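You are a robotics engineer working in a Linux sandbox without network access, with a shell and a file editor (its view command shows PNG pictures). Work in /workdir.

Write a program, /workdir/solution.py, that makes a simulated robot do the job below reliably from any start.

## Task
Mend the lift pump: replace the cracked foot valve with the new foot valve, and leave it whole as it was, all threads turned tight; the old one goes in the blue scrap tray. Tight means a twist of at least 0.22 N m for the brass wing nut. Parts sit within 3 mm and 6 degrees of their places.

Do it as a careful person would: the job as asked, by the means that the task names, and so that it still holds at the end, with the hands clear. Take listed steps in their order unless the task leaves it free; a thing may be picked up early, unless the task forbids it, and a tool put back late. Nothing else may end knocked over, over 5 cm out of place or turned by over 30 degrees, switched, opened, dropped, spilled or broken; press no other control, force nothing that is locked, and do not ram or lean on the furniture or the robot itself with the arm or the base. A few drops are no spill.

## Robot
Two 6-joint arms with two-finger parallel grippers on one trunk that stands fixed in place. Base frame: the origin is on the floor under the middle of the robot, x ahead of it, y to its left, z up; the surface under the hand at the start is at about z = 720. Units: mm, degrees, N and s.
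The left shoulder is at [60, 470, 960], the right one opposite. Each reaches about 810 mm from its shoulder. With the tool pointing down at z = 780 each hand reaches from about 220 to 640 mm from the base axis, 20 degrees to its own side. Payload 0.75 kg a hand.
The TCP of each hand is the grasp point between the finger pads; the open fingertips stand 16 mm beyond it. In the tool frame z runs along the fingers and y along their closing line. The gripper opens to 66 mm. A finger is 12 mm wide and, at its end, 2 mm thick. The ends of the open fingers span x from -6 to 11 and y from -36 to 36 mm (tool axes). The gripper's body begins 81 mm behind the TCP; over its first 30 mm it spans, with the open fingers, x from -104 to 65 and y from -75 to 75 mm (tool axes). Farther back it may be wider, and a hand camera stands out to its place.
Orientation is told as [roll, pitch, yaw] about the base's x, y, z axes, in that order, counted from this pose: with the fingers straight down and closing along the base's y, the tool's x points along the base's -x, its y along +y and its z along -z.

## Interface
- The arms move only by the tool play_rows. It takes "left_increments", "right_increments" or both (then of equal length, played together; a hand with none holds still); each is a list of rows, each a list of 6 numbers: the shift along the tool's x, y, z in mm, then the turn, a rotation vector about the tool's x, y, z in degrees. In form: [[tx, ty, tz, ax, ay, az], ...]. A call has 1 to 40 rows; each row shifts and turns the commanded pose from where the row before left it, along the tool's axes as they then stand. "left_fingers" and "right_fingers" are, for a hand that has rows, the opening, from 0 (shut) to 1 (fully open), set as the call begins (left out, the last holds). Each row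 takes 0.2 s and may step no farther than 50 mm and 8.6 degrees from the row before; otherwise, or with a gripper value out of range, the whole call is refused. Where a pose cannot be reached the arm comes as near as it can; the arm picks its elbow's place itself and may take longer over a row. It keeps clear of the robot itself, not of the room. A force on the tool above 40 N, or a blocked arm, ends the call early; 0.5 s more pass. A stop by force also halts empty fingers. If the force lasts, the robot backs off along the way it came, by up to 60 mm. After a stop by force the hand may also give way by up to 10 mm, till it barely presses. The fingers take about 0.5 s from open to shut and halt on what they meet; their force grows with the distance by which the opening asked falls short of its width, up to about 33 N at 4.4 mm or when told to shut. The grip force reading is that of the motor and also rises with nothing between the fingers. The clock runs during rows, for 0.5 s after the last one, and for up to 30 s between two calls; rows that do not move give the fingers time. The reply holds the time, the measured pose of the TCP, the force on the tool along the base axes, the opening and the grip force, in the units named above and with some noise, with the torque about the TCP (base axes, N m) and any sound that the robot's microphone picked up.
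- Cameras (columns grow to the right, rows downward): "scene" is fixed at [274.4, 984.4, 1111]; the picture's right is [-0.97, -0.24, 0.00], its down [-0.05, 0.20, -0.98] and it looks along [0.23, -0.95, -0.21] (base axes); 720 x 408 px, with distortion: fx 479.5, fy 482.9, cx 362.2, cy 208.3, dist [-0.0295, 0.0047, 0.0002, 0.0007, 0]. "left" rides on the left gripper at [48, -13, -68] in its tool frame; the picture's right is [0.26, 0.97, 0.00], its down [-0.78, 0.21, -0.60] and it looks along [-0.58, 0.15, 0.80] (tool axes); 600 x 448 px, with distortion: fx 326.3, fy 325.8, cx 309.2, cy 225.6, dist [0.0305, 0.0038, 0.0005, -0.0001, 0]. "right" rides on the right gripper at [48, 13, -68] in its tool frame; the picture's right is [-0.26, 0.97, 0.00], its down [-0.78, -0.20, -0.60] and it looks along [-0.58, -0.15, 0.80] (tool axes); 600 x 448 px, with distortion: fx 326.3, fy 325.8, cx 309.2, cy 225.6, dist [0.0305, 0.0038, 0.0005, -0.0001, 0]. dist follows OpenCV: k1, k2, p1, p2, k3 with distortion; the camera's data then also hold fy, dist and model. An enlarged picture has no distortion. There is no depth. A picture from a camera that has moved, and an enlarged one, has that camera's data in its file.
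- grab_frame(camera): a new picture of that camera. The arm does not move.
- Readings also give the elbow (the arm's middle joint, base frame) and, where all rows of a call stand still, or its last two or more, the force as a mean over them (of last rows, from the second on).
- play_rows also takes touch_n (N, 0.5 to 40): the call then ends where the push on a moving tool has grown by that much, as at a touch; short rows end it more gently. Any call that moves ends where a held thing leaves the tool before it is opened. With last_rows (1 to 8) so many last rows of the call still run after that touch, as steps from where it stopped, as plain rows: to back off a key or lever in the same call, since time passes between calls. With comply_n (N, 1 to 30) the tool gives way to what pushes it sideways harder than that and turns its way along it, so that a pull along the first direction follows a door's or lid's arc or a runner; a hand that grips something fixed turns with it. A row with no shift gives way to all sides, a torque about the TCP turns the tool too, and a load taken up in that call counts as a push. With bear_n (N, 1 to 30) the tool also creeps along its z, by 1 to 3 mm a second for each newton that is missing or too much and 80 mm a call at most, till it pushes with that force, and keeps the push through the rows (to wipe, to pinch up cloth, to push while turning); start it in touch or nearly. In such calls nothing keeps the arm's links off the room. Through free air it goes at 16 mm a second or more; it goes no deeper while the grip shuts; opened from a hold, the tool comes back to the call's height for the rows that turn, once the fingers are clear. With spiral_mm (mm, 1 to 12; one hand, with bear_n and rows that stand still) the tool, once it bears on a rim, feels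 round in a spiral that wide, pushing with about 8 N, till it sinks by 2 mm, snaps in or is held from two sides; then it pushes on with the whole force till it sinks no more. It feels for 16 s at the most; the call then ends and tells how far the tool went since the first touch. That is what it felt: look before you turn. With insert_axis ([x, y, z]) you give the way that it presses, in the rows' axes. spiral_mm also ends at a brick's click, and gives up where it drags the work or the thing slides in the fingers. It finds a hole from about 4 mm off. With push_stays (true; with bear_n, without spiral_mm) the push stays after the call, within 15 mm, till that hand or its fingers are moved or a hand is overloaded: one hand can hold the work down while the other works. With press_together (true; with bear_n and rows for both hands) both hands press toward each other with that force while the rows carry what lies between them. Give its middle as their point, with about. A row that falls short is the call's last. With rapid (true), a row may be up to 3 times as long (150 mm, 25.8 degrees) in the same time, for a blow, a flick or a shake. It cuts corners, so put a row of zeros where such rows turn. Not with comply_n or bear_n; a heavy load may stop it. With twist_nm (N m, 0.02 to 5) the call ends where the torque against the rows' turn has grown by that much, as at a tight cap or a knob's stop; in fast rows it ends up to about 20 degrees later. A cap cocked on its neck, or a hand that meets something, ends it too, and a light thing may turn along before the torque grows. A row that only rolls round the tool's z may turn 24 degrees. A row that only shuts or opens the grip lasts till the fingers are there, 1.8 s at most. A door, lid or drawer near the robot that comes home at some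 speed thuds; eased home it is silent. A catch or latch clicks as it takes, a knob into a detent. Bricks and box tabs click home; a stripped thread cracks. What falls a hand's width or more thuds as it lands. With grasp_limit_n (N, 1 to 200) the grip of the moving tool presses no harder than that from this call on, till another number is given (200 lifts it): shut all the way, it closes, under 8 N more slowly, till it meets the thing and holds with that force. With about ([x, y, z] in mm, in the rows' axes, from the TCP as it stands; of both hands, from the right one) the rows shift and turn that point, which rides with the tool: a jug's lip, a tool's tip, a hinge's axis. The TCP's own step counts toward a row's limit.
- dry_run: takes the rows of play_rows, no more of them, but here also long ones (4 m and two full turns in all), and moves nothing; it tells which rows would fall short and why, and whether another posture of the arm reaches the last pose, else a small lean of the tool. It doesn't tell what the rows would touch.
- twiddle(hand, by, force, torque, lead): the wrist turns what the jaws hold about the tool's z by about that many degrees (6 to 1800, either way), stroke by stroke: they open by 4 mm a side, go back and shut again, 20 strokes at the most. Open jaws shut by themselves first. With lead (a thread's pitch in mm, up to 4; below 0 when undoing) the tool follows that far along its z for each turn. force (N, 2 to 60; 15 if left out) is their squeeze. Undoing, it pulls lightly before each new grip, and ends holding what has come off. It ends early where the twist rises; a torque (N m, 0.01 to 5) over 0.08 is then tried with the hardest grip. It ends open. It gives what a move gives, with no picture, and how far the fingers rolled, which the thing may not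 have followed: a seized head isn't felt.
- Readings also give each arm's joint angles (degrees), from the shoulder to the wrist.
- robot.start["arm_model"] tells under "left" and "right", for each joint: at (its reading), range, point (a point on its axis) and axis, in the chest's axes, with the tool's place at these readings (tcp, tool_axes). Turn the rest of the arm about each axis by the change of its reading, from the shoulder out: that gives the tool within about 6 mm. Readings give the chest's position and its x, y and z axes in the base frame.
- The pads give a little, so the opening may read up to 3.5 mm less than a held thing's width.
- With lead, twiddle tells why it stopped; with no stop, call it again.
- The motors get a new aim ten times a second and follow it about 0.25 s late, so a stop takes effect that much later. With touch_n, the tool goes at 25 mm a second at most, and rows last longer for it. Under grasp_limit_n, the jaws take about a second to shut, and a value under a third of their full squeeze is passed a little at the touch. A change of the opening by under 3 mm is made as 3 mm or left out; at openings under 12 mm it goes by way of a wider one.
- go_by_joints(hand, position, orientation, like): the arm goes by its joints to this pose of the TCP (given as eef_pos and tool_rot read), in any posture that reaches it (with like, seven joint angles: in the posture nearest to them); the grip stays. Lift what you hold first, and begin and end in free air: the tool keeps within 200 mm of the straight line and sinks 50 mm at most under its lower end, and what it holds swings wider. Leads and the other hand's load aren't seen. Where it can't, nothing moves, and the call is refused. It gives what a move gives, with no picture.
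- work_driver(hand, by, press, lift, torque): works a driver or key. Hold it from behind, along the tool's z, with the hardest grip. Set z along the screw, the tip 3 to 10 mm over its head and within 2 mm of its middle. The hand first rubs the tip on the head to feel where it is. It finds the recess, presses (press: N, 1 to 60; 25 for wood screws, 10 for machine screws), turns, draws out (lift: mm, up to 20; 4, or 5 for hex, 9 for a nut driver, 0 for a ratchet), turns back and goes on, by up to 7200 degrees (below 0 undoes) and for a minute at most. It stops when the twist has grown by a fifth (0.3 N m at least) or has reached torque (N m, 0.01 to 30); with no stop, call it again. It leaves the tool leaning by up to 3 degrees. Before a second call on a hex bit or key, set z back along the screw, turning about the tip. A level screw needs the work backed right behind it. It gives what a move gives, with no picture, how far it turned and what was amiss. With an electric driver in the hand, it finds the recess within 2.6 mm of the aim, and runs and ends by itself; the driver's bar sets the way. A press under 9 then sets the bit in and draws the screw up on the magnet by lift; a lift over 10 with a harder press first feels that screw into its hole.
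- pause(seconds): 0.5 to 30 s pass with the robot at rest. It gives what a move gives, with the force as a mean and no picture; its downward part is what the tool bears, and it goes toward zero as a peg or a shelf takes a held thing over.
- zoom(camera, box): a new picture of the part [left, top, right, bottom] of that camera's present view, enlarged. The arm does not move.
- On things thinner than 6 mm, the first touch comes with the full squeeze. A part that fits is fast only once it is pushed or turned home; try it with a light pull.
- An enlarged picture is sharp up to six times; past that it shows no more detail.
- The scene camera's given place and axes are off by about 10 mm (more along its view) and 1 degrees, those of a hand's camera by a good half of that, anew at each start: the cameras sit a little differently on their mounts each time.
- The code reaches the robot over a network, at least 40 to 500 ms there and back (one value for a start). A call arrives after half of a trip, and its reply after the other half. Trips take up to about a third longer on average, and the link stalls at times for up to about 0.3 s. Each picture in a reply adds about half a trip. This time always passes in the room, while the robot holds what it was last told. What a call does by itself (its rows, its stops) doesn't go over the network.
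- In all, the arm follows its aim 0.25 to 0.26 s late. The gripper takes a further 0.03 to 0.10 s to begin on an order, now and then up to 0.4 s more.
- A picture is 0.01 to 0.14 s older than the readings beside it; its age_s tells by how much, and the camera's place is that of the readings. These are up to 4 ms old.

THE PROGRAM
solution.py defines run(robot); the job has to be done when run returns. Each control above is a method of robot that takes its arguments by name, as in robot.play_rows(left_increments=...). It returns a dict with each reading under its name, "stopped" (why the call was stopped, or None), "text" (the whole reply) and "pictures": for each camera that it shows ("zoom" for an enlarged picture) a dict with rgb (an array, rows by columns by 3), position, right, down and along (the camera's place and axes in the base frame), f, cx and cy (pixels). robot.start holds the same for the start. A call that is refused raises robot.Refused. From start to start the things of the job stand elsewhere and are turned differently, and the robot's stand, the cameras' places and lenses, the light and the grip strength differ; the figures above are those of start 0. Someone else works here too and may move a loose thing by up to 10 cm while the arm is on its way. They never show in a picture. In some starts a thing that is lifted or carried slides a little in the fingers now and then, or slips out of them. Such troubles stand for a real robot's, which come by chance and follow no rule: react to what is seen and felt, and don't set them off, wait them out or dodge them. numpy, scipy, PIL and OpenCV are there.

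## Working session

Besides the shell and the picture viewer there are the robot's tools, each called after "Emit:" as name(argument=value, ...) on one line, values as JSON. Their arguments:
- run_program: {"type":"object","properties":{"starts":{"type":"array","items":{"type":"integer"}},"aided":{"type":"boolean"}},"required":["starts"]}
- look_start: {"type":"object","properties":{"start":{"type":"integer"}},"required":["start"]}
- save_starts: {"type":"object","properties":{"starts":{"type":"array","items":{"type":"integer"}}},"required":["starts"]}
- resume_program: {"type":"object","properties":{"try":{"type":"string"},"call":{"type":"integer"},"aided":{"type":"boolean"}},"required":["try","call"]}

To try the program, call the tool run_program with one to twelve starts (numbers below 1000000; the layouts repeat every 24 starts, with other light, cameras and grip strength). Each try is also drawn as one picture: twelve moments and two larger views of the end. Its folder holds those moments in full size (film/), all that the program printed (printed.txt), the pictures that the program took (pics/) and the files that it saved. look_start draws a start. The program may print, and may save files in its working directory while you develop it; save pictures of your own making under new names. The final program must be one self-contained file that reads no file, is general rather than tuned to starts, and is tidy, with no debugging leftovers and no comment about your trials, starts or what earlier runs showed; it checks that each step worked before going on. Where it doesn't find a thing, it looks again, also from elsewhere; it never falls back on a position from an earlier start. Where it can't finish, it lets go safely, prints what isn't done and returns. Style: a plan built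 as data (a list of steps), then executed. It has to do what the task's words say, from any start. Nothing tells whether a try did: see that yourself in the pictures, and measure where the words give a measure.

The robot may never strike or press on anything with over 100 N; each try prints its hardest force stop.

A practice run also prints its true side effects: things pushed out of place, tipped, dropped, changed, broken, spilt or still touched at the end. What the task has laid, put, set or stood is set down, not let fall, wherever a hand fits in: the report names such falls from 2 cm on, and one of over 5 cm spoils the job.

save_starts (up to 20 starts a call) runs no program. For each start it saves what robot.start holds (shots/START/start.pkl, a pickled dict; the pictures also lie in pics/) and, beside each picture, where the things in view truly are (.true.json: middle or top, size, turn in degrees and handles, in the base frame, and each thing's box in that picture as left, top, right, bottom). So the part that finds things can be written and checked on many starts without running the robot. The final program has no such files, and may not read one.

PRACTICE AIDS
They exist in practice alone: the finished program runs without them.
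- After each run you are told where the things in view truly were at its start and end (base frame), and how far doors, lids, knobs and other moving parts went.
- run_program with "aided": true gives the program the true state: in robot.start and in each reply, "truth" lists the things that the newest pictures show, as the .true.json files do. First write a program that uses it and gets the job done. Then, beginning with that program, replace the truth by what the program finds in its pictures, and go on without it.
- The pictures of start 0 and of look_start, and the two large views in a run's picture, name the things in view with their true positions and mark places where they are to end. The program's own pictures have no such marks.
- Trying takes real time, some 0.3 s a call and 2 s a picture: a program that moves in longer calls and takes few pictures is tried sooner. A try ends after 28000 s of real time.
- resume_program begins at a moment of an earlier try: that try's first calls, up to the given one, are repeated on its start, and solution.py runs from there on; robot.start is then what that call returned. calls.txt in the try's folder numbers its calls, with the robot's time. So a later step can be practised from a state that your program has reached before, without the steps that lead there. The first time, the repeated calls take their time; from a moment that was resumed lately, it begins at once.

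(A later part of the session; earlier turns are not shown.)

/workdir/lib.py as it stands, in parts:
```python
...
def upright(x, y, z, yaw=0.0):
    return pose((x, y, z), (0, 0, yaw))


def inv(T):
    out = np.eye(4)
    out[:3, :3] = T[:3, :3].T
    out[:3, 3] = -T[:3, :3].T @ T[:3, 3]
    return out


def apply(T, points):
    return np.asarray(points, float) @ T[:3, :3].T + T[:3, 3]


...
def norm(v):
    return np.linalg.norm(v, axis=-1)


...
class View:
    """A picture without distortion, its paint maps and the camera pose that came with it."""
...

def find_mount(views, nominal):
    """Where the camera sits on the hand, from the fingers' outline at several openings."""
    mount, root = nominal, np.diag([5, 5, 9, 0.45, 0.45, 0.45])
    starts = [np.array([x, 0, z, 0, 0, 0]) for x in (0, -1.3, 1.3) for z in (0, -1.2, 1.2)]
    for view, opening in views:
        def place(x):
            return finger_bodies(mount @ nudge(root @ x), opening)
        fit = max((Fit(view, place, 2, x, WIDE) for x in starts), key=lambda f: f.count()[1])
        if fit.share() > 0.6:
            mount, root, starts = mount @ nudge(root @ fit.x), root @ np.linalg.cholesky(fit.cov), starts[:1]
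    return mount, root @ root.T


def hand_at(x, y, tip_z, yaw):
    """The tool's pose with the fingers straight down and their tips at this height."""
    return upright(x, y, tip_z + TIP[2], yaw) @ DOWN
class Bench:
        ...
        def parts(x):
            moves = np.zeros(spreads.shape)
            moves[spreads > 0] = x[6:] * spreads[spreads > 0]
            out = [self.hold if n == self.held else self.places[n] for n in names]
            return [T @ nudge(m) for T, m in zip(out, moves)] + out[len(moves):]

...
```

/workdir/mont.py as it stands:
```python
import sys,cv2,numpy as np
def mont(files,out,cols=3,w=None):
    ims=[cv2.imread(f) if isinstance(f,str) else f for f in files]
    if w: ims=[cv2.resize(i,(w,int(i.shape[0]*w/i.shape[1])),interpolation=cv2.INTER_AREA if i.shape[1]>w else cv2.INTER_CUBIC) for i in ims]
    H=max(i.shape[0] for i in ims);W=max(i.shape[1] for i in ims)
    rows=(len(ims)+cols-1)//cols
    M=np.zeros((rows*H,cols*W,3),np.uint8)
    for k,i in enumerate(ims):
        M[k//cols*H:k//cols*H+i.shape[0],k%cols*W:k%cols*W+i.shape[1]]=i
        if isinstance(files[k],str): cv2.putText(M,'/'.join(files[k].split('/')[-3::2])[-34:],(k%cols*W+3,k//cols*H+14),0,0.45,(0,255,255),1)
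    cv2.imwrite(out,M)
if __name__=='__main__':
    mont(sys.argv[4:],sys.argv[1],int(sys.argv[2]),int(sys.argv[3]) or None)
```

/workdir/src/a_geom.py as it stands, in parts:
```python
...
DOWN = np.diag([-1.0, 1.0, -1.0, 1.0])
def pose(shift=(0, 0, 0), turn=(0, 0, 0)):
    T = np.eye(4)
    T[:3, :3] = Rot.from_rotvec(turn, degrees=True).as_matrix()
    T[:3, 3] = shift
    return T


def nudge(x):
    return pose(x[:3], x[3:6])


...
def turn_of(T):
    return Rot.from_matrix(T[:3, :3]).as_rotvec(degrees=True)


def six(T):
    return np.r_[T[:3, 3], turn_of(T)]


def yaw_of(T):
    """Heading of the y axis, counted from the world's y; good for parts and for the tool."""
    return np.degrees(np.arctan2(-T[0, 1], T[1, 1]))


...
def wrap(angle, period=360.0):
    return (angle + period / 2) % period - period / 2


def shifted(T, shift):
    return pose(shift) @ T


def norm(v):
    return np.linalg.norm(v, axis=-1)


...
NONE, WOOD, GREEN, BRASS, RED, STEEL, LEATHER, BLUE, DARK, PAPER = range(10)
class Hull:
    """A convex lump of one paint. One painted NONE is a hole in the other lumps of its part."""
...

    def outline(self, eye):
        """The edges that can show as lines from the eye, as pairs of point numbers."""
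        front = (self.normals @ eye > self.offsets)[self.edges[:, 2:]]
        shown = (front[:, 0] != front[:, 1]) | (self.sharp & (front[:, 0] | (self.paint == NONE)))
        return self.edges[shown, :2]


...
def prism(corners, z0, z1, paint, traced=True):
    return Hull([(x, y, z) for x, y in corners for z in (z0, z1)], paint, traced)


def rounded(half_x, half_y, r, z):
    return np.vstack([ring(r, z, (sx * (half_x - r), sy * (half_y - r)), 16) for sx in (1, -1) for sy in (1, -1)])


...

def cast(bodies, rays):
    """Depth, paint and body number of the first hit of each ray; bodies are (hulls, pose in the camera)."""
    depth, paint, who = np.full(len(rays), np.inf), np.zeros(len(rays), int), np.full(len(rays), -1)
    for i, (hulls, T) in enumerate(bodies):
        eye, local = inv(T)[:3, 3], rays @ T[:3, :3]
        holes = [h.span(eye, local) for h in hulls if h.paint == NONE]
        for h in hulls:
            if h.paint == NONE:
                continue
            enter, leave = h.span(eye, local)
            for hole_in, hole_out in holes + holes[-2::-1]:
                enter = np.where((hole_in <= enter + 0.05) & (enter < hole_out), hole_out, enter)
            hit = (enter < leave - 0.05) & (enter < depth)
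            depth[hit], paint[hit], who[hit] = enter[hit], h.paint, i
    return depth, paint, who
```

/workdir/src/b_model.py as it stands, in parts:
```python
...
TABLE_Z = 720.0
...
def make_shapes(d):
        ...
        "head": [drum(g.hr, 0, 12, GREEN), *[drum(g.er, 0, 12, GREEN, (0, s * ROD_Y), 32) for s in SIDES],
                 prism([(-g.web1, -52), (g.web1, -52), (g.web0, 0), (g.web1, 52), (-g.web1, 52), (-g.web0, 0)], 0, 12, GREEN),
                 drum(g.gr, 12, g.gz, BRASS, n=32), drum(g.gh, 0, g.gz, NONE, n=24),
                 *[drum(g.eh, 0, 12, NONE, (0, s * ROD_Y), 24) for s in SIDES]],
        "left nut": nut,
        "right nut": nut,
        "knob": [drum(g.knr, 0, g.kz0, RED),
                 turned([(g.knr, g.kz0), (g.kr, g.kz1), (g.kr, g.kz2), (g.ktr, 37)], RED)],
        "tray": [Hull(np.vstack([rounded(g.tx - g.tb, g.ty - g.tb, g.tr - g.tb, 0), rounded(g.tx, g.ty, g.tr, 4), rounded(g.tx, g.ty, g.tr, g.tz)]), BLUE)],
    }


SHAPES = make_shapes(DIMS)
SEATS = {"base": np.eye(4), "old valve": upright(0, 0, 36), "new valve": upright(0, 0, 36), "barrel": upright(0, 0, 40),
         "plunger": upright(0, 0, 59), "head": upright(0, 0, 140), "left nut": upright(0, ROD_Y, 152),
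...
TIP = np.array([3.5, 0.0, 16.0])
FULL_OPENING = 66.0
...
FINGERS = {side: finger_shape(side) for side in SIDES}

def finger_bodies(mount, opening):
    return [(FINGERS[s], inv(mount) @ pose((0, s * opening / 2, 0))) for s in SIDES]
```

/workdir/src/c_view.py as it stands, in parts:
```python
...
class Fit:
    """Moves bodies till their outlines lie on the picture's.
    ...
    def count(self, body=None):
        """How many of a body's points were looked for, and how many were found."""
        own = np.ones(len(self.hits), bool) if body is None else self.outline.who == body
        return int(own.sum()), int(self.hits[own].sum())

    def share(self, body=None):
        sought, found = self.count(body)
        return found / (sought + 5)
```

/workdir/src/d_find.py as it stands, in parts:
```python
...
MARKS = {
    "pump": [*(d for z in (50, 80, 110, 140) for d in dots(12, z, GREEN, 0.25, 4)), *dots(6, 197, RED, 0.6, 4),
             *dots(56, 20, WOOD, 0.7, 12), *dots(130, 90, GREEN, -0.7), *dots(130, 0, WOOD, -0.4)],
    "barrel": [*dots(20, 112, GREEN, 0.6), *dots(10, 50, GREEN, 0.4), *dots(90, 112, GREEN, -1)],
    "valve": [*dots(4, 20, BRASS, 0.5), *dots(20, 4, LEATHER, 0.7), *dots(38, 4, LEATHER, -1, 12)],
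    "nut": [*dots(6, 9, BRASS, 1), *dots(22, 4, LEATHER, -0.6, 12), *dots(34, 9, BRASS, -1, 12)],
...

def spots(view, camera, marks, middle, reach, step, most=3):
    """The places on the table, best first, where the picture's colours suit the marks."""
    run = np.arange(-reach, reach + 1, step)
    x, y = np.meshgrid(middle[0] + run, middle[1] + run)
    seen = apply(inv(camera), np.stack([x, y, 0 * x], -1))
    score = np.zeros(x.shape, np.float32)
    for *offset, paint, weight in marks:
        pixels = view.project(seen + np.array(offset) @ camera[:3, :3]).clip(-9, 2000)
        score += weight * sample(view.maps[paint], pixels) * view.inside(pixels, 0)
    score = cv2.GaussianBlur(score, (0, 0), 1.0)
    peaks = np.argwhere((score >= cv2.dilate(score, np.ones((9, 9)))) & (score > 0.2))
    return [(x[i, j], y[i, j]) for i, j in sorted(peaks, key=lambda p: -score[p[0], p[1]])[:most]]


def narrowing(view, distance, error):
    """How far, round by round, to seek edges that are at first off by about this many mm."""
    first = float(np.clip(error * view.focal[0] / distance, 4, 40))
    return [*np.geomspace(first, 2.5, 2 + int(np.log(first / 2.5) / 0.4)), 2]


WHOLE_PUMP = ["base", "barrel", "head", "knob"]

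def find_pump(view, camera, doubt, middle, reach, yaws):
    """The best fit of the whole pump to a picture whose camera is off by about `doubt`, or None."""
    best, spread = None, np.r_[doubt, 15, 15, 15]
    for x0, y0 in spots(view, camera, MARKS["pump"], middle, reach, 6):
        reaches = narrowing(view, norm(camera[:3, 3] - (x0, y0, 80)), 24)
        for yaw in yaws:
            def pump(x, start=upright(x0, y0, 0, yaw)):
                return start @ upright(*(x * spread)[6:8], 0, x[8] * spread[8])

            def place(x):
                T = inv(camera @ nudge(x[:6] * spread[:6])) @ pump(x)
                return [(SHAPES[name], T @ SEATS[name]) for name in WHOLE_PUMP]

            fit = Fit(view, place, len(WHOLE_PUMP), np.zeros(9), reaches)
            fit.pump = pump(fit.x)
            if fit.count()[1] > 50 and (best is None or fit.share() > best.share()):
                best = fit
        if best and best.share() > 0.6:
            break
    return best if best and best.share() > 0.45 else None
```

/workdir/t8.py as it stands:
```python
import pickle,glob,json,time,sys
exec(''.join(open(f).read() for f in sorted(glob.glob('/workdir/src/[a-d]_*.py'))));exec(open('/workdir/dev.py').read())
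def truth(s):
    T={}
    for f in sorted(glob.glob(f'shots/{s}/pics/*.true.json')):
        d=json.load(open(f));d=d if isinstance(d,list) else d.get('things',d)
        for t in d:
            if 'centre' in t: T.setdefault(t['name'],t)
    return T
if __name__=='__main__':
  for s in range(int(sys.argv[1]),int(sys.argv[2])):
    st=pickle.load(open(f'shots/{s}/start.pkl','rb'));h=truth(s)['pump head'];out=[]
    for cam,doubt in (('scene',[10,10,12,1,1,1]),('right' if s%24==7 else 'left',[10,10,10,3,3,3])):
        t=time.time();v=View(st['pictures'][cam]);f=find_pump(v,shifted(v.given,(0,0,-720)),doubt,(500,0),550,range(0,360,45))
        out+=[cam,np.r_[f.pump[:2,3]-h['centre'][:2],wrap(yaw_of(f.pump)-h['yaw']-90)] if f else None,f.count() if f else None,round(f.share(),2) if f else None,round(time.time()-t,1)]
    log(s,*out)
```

View /workdir/start0/pics/000_scene.png

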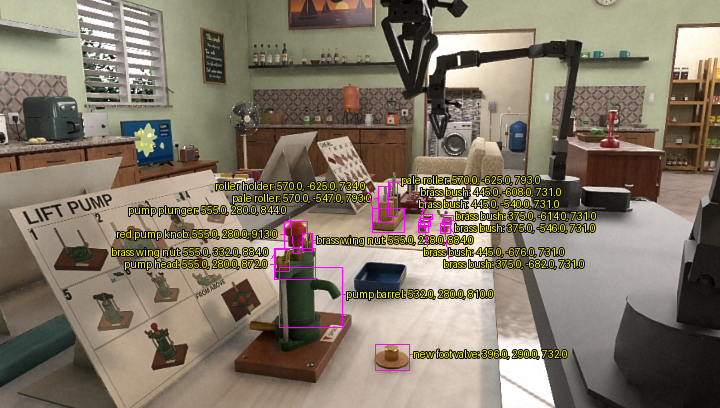

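View /workdir/start0/pics/000_left.png

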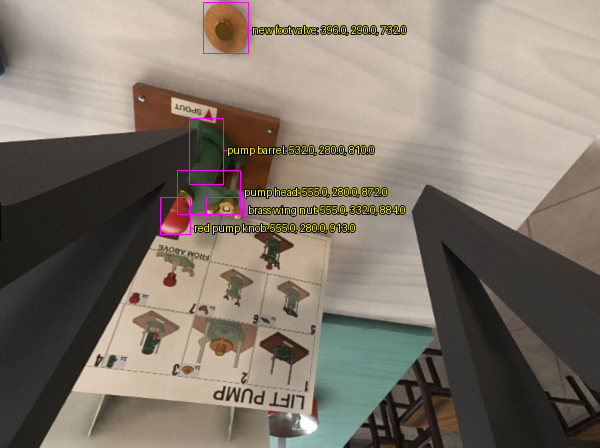

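```bash
cd /workdir && python mont.py v/m.png 6 300 $(for s in 0 1 2 3 4 5 6 8 9 10 11 12 13 14 15 16 17 18 19 20 21 22 23 25; do echo shots/$s/pics/000_scene.png; done) && cat > t9.py <<'E'
from t8 import *
import collections
near=collections.defaultdict(list)
for s in range(40):
    allt=[]
    for f in sorted(glob.glob(f'shots/{s}/pics/*.true.json')):
        allt+= [t for t in json.load(open(f))['things'] if 'centre' in t]
    h=[t for t in allt if t['name']=='pump head'][0];P=upright(*h['centre'][:2],720,h['yaw']+90)
    seen=set()
    for t in allt:
        p=apply(inv(P),t['centre'])
        if norm(p[:2])<600 and norm(p[:2])>60 and t['name'] not in seen: seen.add(t['name']);near[t['name']].append((s,*np.round(p[:2]).astype(int).tolist()))
for k,v in near.items(): print(k,len(v),v[:24] if 'valve' in k else v[:4])
st=pickle.load(open('shots/0/start.pkl','rb'));print(st['arm_model']['left'])
E
python t9.py
```

```text
new foot valve 40 [(0, -159, 10), (1, -153, 36), (2, -164, -17), (3, -122, 83), (4, -174, 11), (5, -157, 33), (6, -166, 48), (7, -178, -18), (8, -258, 116), (9, -154, 29), (10, -243, 63), (11, -142, -6), (12, -129, -10), (13, -127, 83), (14, -120, -20), (15, -202, -12), (16, -104, 163), (17, -156, -9), (18, -122, 25), (19, -152, -11), (20, -152, -44), (21, -166, 70), (22, -185, 105), (23, -204, -6)]
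blue scrap tray 18 [(2, -75, -320), (3, -75, -320), (4, -75, -320), (7, -75, -320)]
leaflet 2 [(14, 218, -6), (38, 218, -6)]
{'at': [18.1, -5.51, 0.01, 80.44, -0.01, 106.31, 18.07], 'range': [[-175.0, 175.0], [-104.0, 70.0], [0.0, 0.0], [2.0, 178.0], [-175.0, 175.0], [-105.0, 126.0], [-175.0, 175.0]], 'point': [[60.0, 470.0, -48.0], [60.0, 470.0, 0.0], [60.0, 470.0, 0.0], [89.0, 460.5, 304.3], [272.5, 400.5, 356.3], [364.3, 370.5, 382.3], [362.2, 371.3, 277.6]], 'axis': [[0.0, 0.0, -1.0], [0.3107, 0.9505, 0.0], [0.0, 0.0, 0.0], [0.3107, 0.9505, 0.0], [-0.9178, 0.3, -0.2599], [0.3106, 0.9505, 0.0002], [0.0206, -0.007, 0.9998]], 'slides': [False, False, False, False, False, False, False], 'tcp': [360.3, 371.9, 182.6], 'tool_axes': [[-0.9998, -0.0005, 0.0198], [-0.0003, 1.0, 0.007], [-0.0199, 0.007, -0.9998]]}
```

View /workdir/v/m.png

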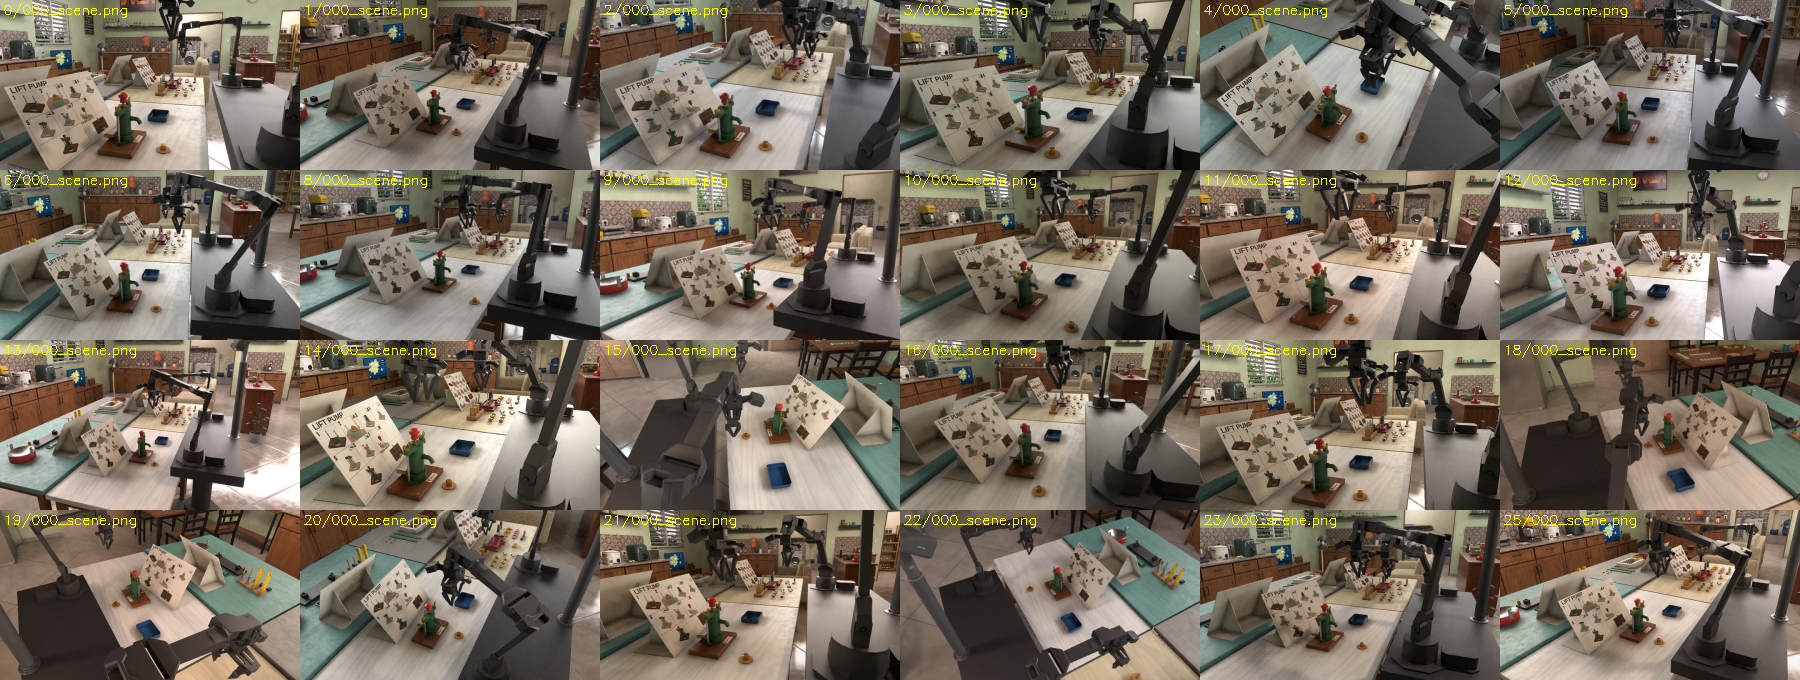

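```bash
cd /workdir && cp src/e_arm.py old_arm.py && cat > src/e_arm.py <<'E'


# ---------------------------------------------------------------- the arm

class Trouble(Exception):
    """Something did not work."""


class Chain:
    """The arm's six joints as the robot describes them."""
    USED = [0, 1, 3, 4, 5, 6]

    def __init__(self, start, hand):
        model, chest = start["arm_model"][hand], np.array(start["chest position"], float)
        self.tool = pose(model["tcp"] + chest, Rot.from_matrix(np.array(model["tool_axes"]).T).as_rotvec(degrees=True))
        self.zero = np.array(model["at"])[self.USED]
        self.points = np.array(model["point"])[self.USED] + chest
        self.axes = np.array(model["axis"])[self.USED]
        self.points[5], self.axes[5] = self.tool[:3, 3], -self.tool[:3, 2]
        self.axes /= norm(self.axes)[:, None]

    def forward(self, q):
        """The tool's pose and how it moves with each joint, per degree."""
        T, points, axes = np.eye(4), [], []
        turns = Rot.from_rotvec(self.axes * (q - self.zero)[:, None], degrees=True).as_matrix()
        for point, axis, R in zip(self.points, self.axes, turns):
            points.append(apply(T, point))
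            axes.append(T[:3, :3] @ axis)
            joint = np.eye(4)
            joint[:3, :3], joint[:3, 3] = R, point - R @ point
            T = T @ joint
        T = T @ self.tool
        return T, np.vstack([np.radians(np.cross(axes, T[:3, 3] - points)).T, np.transpose(axes)])

    def inverse(self, goal, q):
        for _ in range(20):
            T, J = self.forward(q)
            step = np.linalg.solve(J.T @ J + 1e-4 * np.eye(6), J.T @ gap(T, goal))
            q = q + step / max(1.0, np.abs(step).max() / 20)
            if np.abs(step).max() < 1e-2:
                break
        return q


class Calibration:
    """A Kalman filter for where the hand and its camera truly are, given the joint readings."""
    STAND, ZEROS, SAG, MOUNT, LOCAL = slice(0, 6), slice(6, 11), slice(11, 14), slice(14, 20), slice(20, 26)
    LOCAL_SPREAD = np.array([0.6, 0.6, 0.6, 0.2, 0.2, 0.2])

    def __init__(self, chain, origin, mount, mount_cov):
        self.chain, self.stand0, self.mount0 = chain, inv(origin), mount
        self.x = np.zeros(26)
        self.cov = np.diag(np.r_[25, 25, 4, 0.3, 0.3, 6, 1, 1.5, 2.5, 2.5, 2.5, 0.4, 0.4, 0.4,
                                 np.zeros(6), self.LOCAL_SPREAD] ** 2)
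        self.cov[self.MOUNT, self.MOUNT] = mount_cov
        self.last_q = None

    def stand(self, x=None):
        """The robot's base frame in the world."""
        return nudge((self.x if x is None else x)[self.STAND]) @ self.stand0

    def mount(self, x=None):
        """The camera on the hand."""
        return self.mount0 @ nudge((self.x if x is None else x)[self.MOUNT])

    def tool(self, q, x=None):
        x = self.x if x is None else x
        lever = self.chain.forward(q)[1][2, [1, 2, 4]] / 8
        bent = q + np.r_[0, x[self.ZEROS]]
        bent[[1, 2, 4]] += x[self.SAG] * lever
        return self.stand(x) @ self.chain.forward(bent)[0] @ nudge(x[self.LOCAL])

    def camera(self, q, x=None):
        return self.tool(q, x) @ self.mount(x)

    def joints(self, goal, q):
        """The readings at which the tool will truly be at the goal."""
        for _ in range(3):
            q = self.chain.inverse(self.chain.forward(q)[0] @ inv(self.tool(q)) @ goal, q)
        return q

    def expect(self, q):
        """The camera's pose at these readings, and a root of its covariance."""
        kept = 0.0 if self.last_q is None else np.exp(-0.05 - np.abs(q - self.last_q).max() / 25)
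        fade = np.r_[np.ones(20), np.full(6, kept)]
        self.x, self.cov, self.last_q = self.x * fade, self.cov * np.outer(fade, fade), q
        self.cov[self.LOCAL, self.LOCAL] += np.diag(self.LOCAL_SPREAD ** 2) * (1 - kept ** 2)
        camera = self.camera(q)
        self.slopes = np.array([six(inv(camera) @ self.camera(q, self.x + d)) for d in np.eye(26) * 1e-3]).T * 1e3
        self.root = np.linalg.cholesky(self.slopes @ self.cov @ self.slopes.T)
        return camera, self.root

    def learn(self, x, cov):
        """Takes in what a picture said of the pose last expected, in units of that root."""
        gain = self.cov @ np.linalg.solve(self.root, self.slopes).T
        self.x = self.x + gain @ x
        self.cov = self.cov - gain @ (np.eye(6) - cov) @ gain.T


class Arm:
    """Moves one arm to true poses.

    Each joint is a spring that sticks within a band. Its aim is the wanted reading, plus its droop, plus the
    band in the way it goes, plus the stretch that makes the tool push up or down with the wanted force.
    """
    BAND = np.array([0.33, 0.72, 0.5, 0.12, 0.2, 0.3])
    DROOP = np.array([0.0, -0.75, 0.4, 0.0, -0.45, 0.0])
    STIFFNESS = np.array([43.0, 265.0, 227.0, 20.0, 37.0, 22.0])  # N m a radian
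    WRIST, REACH, ROLL = np.array([0.0, 0.0, -200.0]), 592.0, 171.0

    def __init__(self, robot, hand):
        self.robot, self.hand = robot, hand
        self.chain = Chain(robot.start, hand)
        self.read(robot.start)
        self.aim, self.droop, self.way, self.load = self.q.copy(), self.DROOP.copy(), np.zeros(6), 0.0
        self.given_mount = inv(self.chain.forward(self.q)[0]) @ View(robot.start["pictures"][hand]).given
        self.calibration = Calibration(self.chain, upright(0, 0, TABLE_Z), self.given_mount, np.eye(6))

    def read(self, reply):
        self.reply = reply
        T = np.eye(4)
        T[:3, :3] = Rot.from_euler("xyz", self.reading("tool_rot"), degrees=True).as_matrix()
        T = shifted(T @ DOWN, self.reading("eef_pos"))
        q = self.reading("joint angles")[Chain.USED]
        there, J = self.chain.forward(q)
        weight = np.array([0.5, 0.5, 0.5, 0.7, 0.7, 0.7])
        self.q = q + np.linalg.lstsq(np.vstack([J * weight[:, None], np.eye(6)]),
                                     np.r_[gap(there, T) * weight, np.zeros(6)], rcond=None)[0]

    def reading(self, name):
        return np.array(self.reply[f"{self.hand}_{name}"], float)

    @property
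    def opening(self):
        return float(self.reading("grip_width"))

    @property
    def tool(self):
        return self.calibration.tool(self.q)

    @property
    def shoulder(self):
        return apply(self.calibration.stand(), self.chain.points[1])

    def picture(self):
        """A new view of the hand's camera, and the joint readings that go with it."""
        view = View(self.robot.grab_frame(camera=self.hand)["pictures"][self.hand])
        return view, self.chain.inverse(view.given @ inv(self.given_mount), self.q)

    def stretch(self, goal):
        return norm(apply(goal, self.WRIST) - self.shoulder)

    def azimuth(self, point):
        to = np.asarray(point)[:2] - self.shoulder[:2]
        return np.degrees(np.arctan2(to[1], to[0]))

    def roll_at(self, goal):
        """About what the last joint reads at a pose."""
        return wrap(yaw_of(goal) - self.azimuth(apply(goal, self.WRIST)))

    def within_reach(self, goal):
        """The pose, leant outward about the fingertips by as much as the arm needs to reach it."""
        pivot = upright(*apply(goal, TIP), self.azimuth(goal[:3, 3]))
        for _ in range(90):
            if self.stretch(goal) <= self.REACH:
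                return goal
            goal = pivot @ pose(turn=(0, -0.5, 0)) @ inv(pivot) @ goal
        raise Trouble("a place is out of reach")

    def play(self, aims, opening=None, **options):
        """Plays rows through these joint aims. Gives why it stopped, if it did."""
        if opening is not None:
            options[f"{self.hand}_fingers"] = float(np.clip(opening / FULL_OPENING, 0, 1))
        last, steps = self.aim, []
        for aim in aims:
            whole = six(inv(self.chain.forward(last)[0]) @ self.chain.forward(aim)[0])
            only_roll = np.abs(aim - last)[:5].max() < 1e-9
            rows = abs(aim - last)[5] / 23 if only_roll else max(norm(whole[:3]) / 45, norm(whole[3:]) / 8)
            steps += list(np.linspace(last, aim, max(1, int(np.ceil(rows))) + 1)[1:])
            last = aim
        poses = [self.chain.forward(q)[0] for q in [self.aim] + steps]
        rows = [np.round(six(inv(a) @ b), 5).tolist() for a, b in zip(poses, poses[1:])]
        for first in range(0, len(rows), 40):
            self.read(self.robot.play_rows(**{f"{self.hand}_increments": rows[first:first + 40]}, **options))
            self.aim = steps[min(first + 40, len(steps)) - 1]
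            if self.reply["stopped"]:
                self.aim, self.way = self.q.copy(), np.zeros(6)
                return self.reply["stopped"]
        return None

    def path(self, goals, speed):
        """Joint readings along straight lines through the goals, a row apart, easing in and out."""
        q, T, path = self.q, self.tool, []
        for goal in goals:
            shift = goal[:3, 3] - T[:3, 3]
            spin = wrap(yaw_of(goal) - yaw_of(T))
            spin += 360 * np.round((self.roll_at(goal) - q[5] - spin) / 360)
            tilt = turn_of(upright(0, 0, 0, -spin) @ goal @ inv(T))
            n = int(np.ceil(max(norm(shift) / (speed * 0.2), abs(spin) / 7, norm(tilt) / 3, 1e-3) * 1.4))
            t = np.arange(1, n + 1) / n
            for s in t - 0.4 * np.sin(2 * np.pi * t) / (2 * np.pi):
                between = upright(0, 0, 0, spin * s) @ pose(turn=tilt * s) @ T
                between[:3, 3] = T[:3, 3] + shift * s
                q = self.calibration.joints(self.within_reach(between), q)
                path.append(q)
            T = goal
        return path

    def offset(self, q, lift=0.0):
        """What to add to the readings q to hold them against the droop, the load and this further force."""
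        return self.droop + (self.load + lift) * self.chain.forward(q)[1][2] * 3.283 / self.STIFFNESS

    def follow(self, path, opening=None, learn=0.0, **options):
        """Plays a path of readings. In free air it may learn how far the joints hang back."""
        aims, anchor, run = [], self.q.copy(), np.zeros(6)
        for before, q, after in zip([self.q] + path, path, path[1:] + path[-1:]):
            going = np.abs(after - anchor) > 0.1
            way = np.where(going, np.sign(after - anchor), self.way)
            anchor, run = np.where(going, q, anchor), np.where(way == self.way, run, 0) + np.abs(q - before)
            self.way = way
            aims.append(q + self.offset(q) + way * self.BAND)
        stopped = self.play(aims + aims[-1:], opening, **options)
        if not stopped:
            self.droop += learn * (run > 0.5) * (path[-1] - self.q)
        return stopped

    def move(self, *goals, speed=150.0, opening=None):
        """Goes through the goals in free air."""
        stopped = self.follow(self.path(goals, speed), opening, learn=0.5)
        if stopped:
            raise Trouble(f"the arm was stopped: {stopped}")
        if norm(self.tool[:3, 3] - self.within_reach(goals[-1])[:3, 3]) > 15:
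            raise Trouble("the arm did not get to where it was sent")

    def feel(self, *goals, speed=30.0):
        """Goes through the goals as far as what it touches lets it."""
        return self.follow(self.path(goals, speed))

    def settle(self, goal, within=0.7, tries=3):
        """Comes down on a goal in free air, all joints running, till the readings agree with it."""
        for _ in range(tries):
            off = gap(self.tool, goal)
            if norm(off[:2]) < within and abs(off[2]) < 2 and norm(off[3:]) < 0.8:
                return
            q = self.calibration.joints(goal, self.q)
            back = self.calibration.joints(raised(goal, 15), q) - q
            back = np.where(back < 0, -1, 1) * np.maximum(np.abs(back), 0.8)
            start = [self.q + (q + back - self.q) * s for s in (0.5, 1)]
            stopped = self.follow(start + [q + back * s for s in (1, 0.85, 0.6, 0.35, 0.15, 0.04, 0)], learn=0.85)
            if stopped:
                raise Trouble(f"the arm was stopped: {stopped}")

    def bear(self, lift, rows=3):
        """Pulls up (or, below zero, pushes down) with this force from where the tool stands."""
        push = self.chain.forward(self.q)[1][2]
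        self.way = np.where(np.abs(push) > 1.5, np.sign(lift * push), 0.0)
        aim = self.q + self.offset(self.q, lift) + self.way * self.BAND
        return self.play([*np.linspace(self.aim, aim, rows + 1)[1:], aim])

    def relax(self):
        self.bear(0.0, 1)

    def roll(self, angle, step=23.0, **options):
        """Turns the last joint alone; above zero is to the left, seen from above."""
        n, self.way[5] = int(np.ceil(abs(angle) / step)), np.sign(angle)
        return self.play([self.aim + np.eye(6)[5] * angle * k / n for k in range(1, n + 1)], **options)

    def grip(self, opening, **options):
        self.play([self.aim] * 3, opening, **options)
        return self.opening
E
python - <<'E'
import re
p='/workdir/src/a_geom.py';s=open(p).read()
s=s.replace('''def norm(v):''','''def raised(T, height):
    return shifted(T, (0, 0, height))


def gap(T, goal):
    return np.r_[goal[:3, 3] - T[:3, 3], turn_of(goal @ inv(T))]


def norm(v):''')
s=s.replace('''    def outline(self, eye):''','''    def distance(self, points):
        """How far, at the least, the nearest of the points lies outside."""
        near = points[norm(points - self.middle) < self.radius + 40]
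        return (near @ self.normals.T - self.offsets).max(1).min(initial=40.0)

    def outline(self, eye):''')
s=s.replace('''def rounded(''','''def box(xs, ys, zs, paint=DARK):
    return prism([(x, y) for x in xs for y in ys], *zs, paint)


def rounded(''')
s=s.replace('''def cast(bodies''','''def skin(hulls):
    """Points a few mm apart along the edges of a shape."""
    points = np.vstack([np.linspace(a, b, 2 + int(norm(a - b) / 4))
                        for h in hulls if h.paint != NONE for a, b in h.points[h.edges[:, :2]]])
    return points[np.unique(np.round(points / 4), axis=0, return_index=True)[1]]


def cast(bodies''')
open(p,'w').write(s)
p='/workdir/src/b_model.py';s=open(p).read()
s=s.replace("pz=14","pz=22")
s=s.replace('''rounded(g.tx, g.ty, g.tr, g.tz)]), BLUE)],''','''rounded(g.tx, g.ty, g.tr, g.tz)]), BLUE),
                 Hull(np.vstack([rounded(g.tx - g.tw, g.ty - g.tw, g.tr - g.tw, z) for z in (4, g.tz)]), NONE)],''')
s=s.replace('''def finger_bodies(''','''HAND_BODY = [box((-21, 21), (-76, 76), (-90, -62)), box((-32, 20), (-26, 26), (-200, -84)),
             box((-116, -60), (-26, 26), (-150, -80)), box((25, 78), (-36, 36), (-110, -53))]


def finger_bodies(''')
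s=s.replace('''SEATS = {''','''SKINS = {name: skin(hulls) for name, hulls in SHAPES.items()}
BOUNDS = {name: box(*zip(points.min(0), points.max(0))) for name, points in SKINS.items()}
SEATS = {''')
open(p,'w').write(s)
E
```

```text
(no output)
```

```bash
cd /workdir && python - <<'E'
p='/workdir/src/e_arm.py';s=open(p).read()
s=s.replace('''self.tool[:3, 3], -self.tool[:3, 2]
''','''self.tool[:3, 3], self.tool[:3, 2] * (self.axes[5] @ self.tool[:3, 2])
''')
a=s.index('    def path(self');b=s.index('    def offset(')
s=s[:a]+'''    def line(self, start, goal, speed):
        """Poses a row apart on the straight way between two, easing in and out."""
        shift = goal[:3, 3] - start[:3, 3]
        spin = wrap(yaw_of(goal) - yaw_of(start))
        spin += 360 * np.round((self.roll_at(goal) - self.roll_at(start) - spin) / 360)
        tilt = turn_of(upright(0, 0, 0, -spin) @ goal @ inv(start))
        n = int(np.ceil(max(norm(shift) / (speed * 0.2), abs(spin) / 7.5, norm(tilt) / 3, 1e-3) * 1.3))
        t = np.arange(1, n + 1) / n
        for s in t - 0.3 * np.sin(2 * np.pi * t) / (2 * np.pi):
            between = upright(0, 0, 0, spin * s) @ pose(turn=tilt * s) @ start
            between[:3, 3] = start[:3, 3] + shift * s
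            yield self.within_reach(between)

    def path(self, goals, speed):
        """Joint readings along straight lines through the goals."""
        path = [self.q]
        for start, goal in zip([self.tool, *goals], goals):
            for between in self.line(start, goal, speed):
                path.append(self.calibration.joints(between, path[-1]))
        return path[1:]

'''+s[b:]
s=s.replace('''        return wrap(yaw_of(goal) - self.azimuth(apply(goal, self.WRIST)))''','''        bias = self.calibration.x[Calibration.ZEROS][-1]
        return wrap(yaw_of(goal) - self.azimuth(apply(goal, self.WRIST)) - bias)''')
open(p,'w').write(s)
p='/workdir/src/d_find.py';s=open(p).read()
s=s.replace('''            fit.pump = pump(fit.x)
''','''            fit.pump, fit.camera = pump(fit.x), camera @ nudge(fit.x[:6] * spread[:6])
''')
s=s.replace('''WHOLE_PUMP = [''','''def find_mount(views, nominal):
    """Where the camera sits on the hand, and how surely, from the fingers' outline at several openings."""
    mount, root = nominal, np.diag([5, 5, 9, 0.45, 0.45, 0.45])
    starts = [np.array([x, 0, z, 0, 0, 0]) for x in (0, -1.3, 1.3) for z in (0, -1.2, 1.2)]
    for view, opening in views:
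        def place(x):
            return finger_bodies(mount @ nudge(root @ x), opening)

        fit = max((Fit(view, place, 2, x, narrowing(view, 80, 9)) for x in starts), key=lambda f: f.count()[1])
        if fit.share() > 0.6:
            mount, root, starts = mount @ nudge(root @ fit.x), root @ np.linalg.cholesky(fit.cov), starts[:1]
    return (mount, root @ root.T) if len(starts) == 1 else None


WHOLE_PUMP = [''')
open(p,'w').write(s)
E
cat > src/f_bench.py <<'E'


# ---------------------------------------------------------------- knowing where things are

# How far a part may be from where it is thought to be: along and about its own x, y and z.
FIXED = np.zeros(6)
SEATED = np.array([0.7, 0.7, 0.4, 0.3, 0.3, 2.0])
ON_ROD = np.array([0.3, 0.3, 0.5, 0.3, 0.3, 12.0])
SLIDING = np.array([0.4, 0.4, 15.0, 0.3, 0.3, 0.0])
ON_TABLE = np.array([10.0, 10.0, 0.0, 0.0, 0.0, 10.0])
IN_HAND = np.array([2.0, 2.0, 2.0, 2.0, 2.0, 4.0])
HAND = "hand"

# The hand keeps out from behind the pump, where the leaflet leans, and off the robot's own stand.
BEHIND_PUMP = np.array([(62 + 0.55 * z, y, z) for z in range(0, 340, 14) for y in range(-230, 231, 14)])
OWN_STAND = np.array([(x, y, z) for y in range(-640, 641, 16)
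                      for x, z in ((185, 790), (185, 815), (185, 840), (160, 840), (140, 840), (140, 880), (140, 920))])


def kind_of(name):
    return name.split()[-1]


class Bench:
    """Where each part is thought to be: in the world, in the hand, or riding on another part."""

    def __init__(self, arm):
        self.arm, self.carriers = arm, {}
        self.places = {name: seat for name, seat in SEATS.items() if name != "new valve"}

    def where(self, name, places=None, tool=None):
        T, carrier = (places or self.places)[name], self.carriers.get(name)
        if carrier == HAND:
            return (self.arm.tool if tool is None else tool) @ T
        return T if carrier is None else self.where(carrier, places, tool) @ T

    def put(self, name, T, carrier=None):
        """Notes that a part has this pose in the world and from now on moves with the carrier."""
        frame = self.arm.tool if carrier == HAND else self.where(carrier) if carrier else np.eye(4)
        self.places[name], self.carriers[name] = inv(frame) @ T, carrier

    def riders(self, carrier):
        direct = [name for name, its in self.carriers.items() if its == carrier]
        return direct + [name for rider in direct for name in self.riders(rider)]

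    def fit(self, shot, loose, guess, error, eye=None):
        """Fits the camera and the loose parts, each free by its six spreads, to a picture."""
        view, q = shot
        calibration = self.arm.calibration
        camera, root, mount = calibration.camera(q), calibration.root, calibration.mount()
        known = {**self.places, **guess}
        traced = [*loose, "base"]
        names = traced + [name for name in known if name not in traced]
        spreads = np.array([*loose.values()]).reshape(-1, 6)
        fingers = finger_bodies(mount, self.arm.opening)

        def places(x):
            moves = np.zeros(spreads.shape)
            moves[spreads > 0] = x[6:] * spreads[spreads > 0]
            return {**known, **{name: known[name] @ nudge(move) for name, move in zip(loose, moves)}}

        def bodies(x):
            there, moved = camera @ nudge(root @ x[:6]), places(x)
            tool, from_world = there @ inv(mount), inv(there)
            return [(SHAPES[name], from_world @ self.where(name, moved, tool)) for name in names] + fingers

        x = np.zeros(6 + np.count_nonzero(spreads))
        if eye is not None:
            x[:6] = np.linalg.solve(root, six(inv(camera) @ eye))
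        reaches = narrowing(view, norm(apply(bodies(x)[0][1], BOUNDS[names[0]].middle)), error)
        fit = Fit(view, bodies, len(traced), x, reaches)
        fit.names, fit.places, fit.guess = traced, places(fit.x), guess
        return fit

    def look(self, loose, error=4.0, guesses=({},), shot=None, eye=None):
        """Takes in what a picture shows of the loose parts. Gives the names of those that it shows."""
        shot = shot or self.arm.picture()
        calibration = self.arm.calibration
        calibration.expect(shot[1])
        fit = max((self.fit(shot, loose, guess, error, eye) for guess in guesses), key=lambda f: f.merit(0))
        seen = [name for i, name in enumerate(loose) if fit.shows(i)]
        if len(seen) < len(loose):
            guess = {name: T for name, T in fit.guess.items() if name in seen}
            fit = self.fit(shot, {name: loose[name] for name in seen}, guess, error, eye)
        if not fit.shows():
            return []
        mount = calibration.mount()
        calibration.learn(fit.x[:6], fit.cov[:6, :6])
        for name in seen:
            in_hand = self.carriers.get(name) == HAND
            self.places[name] = (calibration.mount() @ inv(mount) if in_hand else np.eye(4)) @ fit.places[name]
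        return seen + ["base"] * fit.shows(len(seen))

    def spot(self, name, shot, middle, reach):
        """Seeks a part anywhere on the table within reach of the middle."""
        kind = kind_of(name)
        others = [self.where(other) for other in self.places if other != name and kind_of(other) == kind]
        guesses = [{name: upright(x, y, 0, yaw)}
                   for x, y in spots(shot[0], self.arm.calibration.camera(shot[1]), MARKS[kind], middle, reach, 3)
                   if all(norm(T[:3, 3] - (x, y, 0)) > 20 for T in others) for yaw in YAWS[kind]]
        return bool(guesses) and name in self.look({name: ON_TABLE}, 10, guesses, shot)

    def obstacles(self, but=()):
        """Points on all that stands about, but for these parts and what the hand carries."""
        skipped = {*but, *self.riders(HAND), *(rider for name in but for rider in self.riders(name))}
        return np.vstack([BEHIND_PUMP, apply(self.arm.calibration.stand(), OWN_STAND),
                          *(apply(self.where(name), SKINS[name]) for name in self.places if name not in skipped)])

    def room(self, tool, opening, points, cargo=()):
        """How near the hand at a pose, and the cargo in it, comes to the points."""
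        local = apply(inv(tool), points[norm(points - tool[:3, 3]) < 280])
        beside = np.c_[local[:, 0], np.abs(local[:, 1]) - opening / 2, local[:, 2]]
        lowest = min(apply(tool, hull.points)[:, 2].min() for hull in HAND_BODY)
        return min(lowest, *(hull.distance(local) for hull in HAND_BODY), *(hull.distance(beside) for hull in FINGERS[1]),
                   *(BOUNDS[name].distance(apply(inv(self.where(name, tool=np.eye(4))), local)) for name in cargo))

    def travel(self, goal, opening=None):
        """Goes up as little as needed, across, and down to the goal."""
        arm, points, cargo = self.arm, self.obstacles(), self.riders(HAND)
        start, widest = arm.tool, max(arm.opening, opening or 0)
        for height in max(start[2, 3], goal[2, 3]) + np.arange(0, 330, 15):
            up, over = raised(start, height - start[2, 3]), raised(goal, height - goal[2, 3])
            if all(self.room(T, widest, points, cargo) > 12 for T in arm.line(up, over, 100)):
                return arm.move(up, over, goal, opening=opening)
        raise Trouble("the hand finds no free way")
E
python - <<'E'
p='/workdir/src/c_view.py';s=open(p).read()
s+='''
    def merit(self, body=None):
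        sought, found = self.count(body)
        return found - 0.6 * (sought - found)

    def shows(self, body=None):
        return self.count(body)[1] >= 15 and self.share(body) > 0.45
'''
open(p,'w').write(s)
p='/workdir/src/d_find.py';s=open(p).read()
s=s.replace('''

def spots(''','''YAWS = {"barrel": range(0, 360, 30), "valve": [0], "nut": range(0, 180, 30), "knob": [0], "tray": range(0, 180, 30)}


def spots(''',1).replace('}\n\nYAWS','}\nYAWS')
open(p,'w').write(s)
E
sed -n 1,25p src/d_find.py
```

```text
# ---------------------------------------------------------------- finding things in a picture

def dots(r, z, paint, weight, n=8):
    return [(*point, paint, weight / n) for point in ring(r, z, n=n)]


# Where, about a thing's axis, its paints should (+) and should not (-) show, however it is turned.
MARKS = {
    "pump": [*(d for z in (50, 80, 110, 140) for d in dots(12, z, GREEN, 0.25, 4)), *dots(6, 197, RED, 0.6, 4),
             *dots(56, 20, WOOD, 0.7, 12), *dots(130, 90, GREEN, -0.7), *dots(130, 0, WOOD, -0.4)],
    "barrel": [*dots(20, 112, GREEN, 0.6), *dots(10, 50, GREEN, 0.4), *dots(90, 112, GREEN, -1)],
    "valve": [*dots(4, 20, BRASS, 0.5), *dots(20, 4, LEATHER, 0.7), *dots(38, 4, LEATHER, -1, 12)],
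    "nut": [*dots(6, 9, BRASS, 1), *dots(22, 4, LEATHER, -0.6, 12), *dots(34, 9, BRASS, -1, 12)],
    "knob": [*dots(8, 22, RED, 1), *dots(38, 22, RED, -1, 12)],
    "tray": [*dots(20, 15, BLUE, 0.4), *dots(42, 15, BLUE, 0.6), *dots(100, 15, BLUE, -1, 12)],
}
YAWS = {"barrel": range(0, 360, 30), "valve": [0], "nut": range(0, 180, 30), "knob": [0], "tray": range(0, 180, 30)}


def spots(view, camera, marks, middle, reach, step, most=3):
    """The places on the table, best first, where the picture's colours suit the marks."""
    run = np.arange(-reach, reach + 1, step)
    x, y = np.meshgrid(middle[0] + run, middle[1] + run)
```

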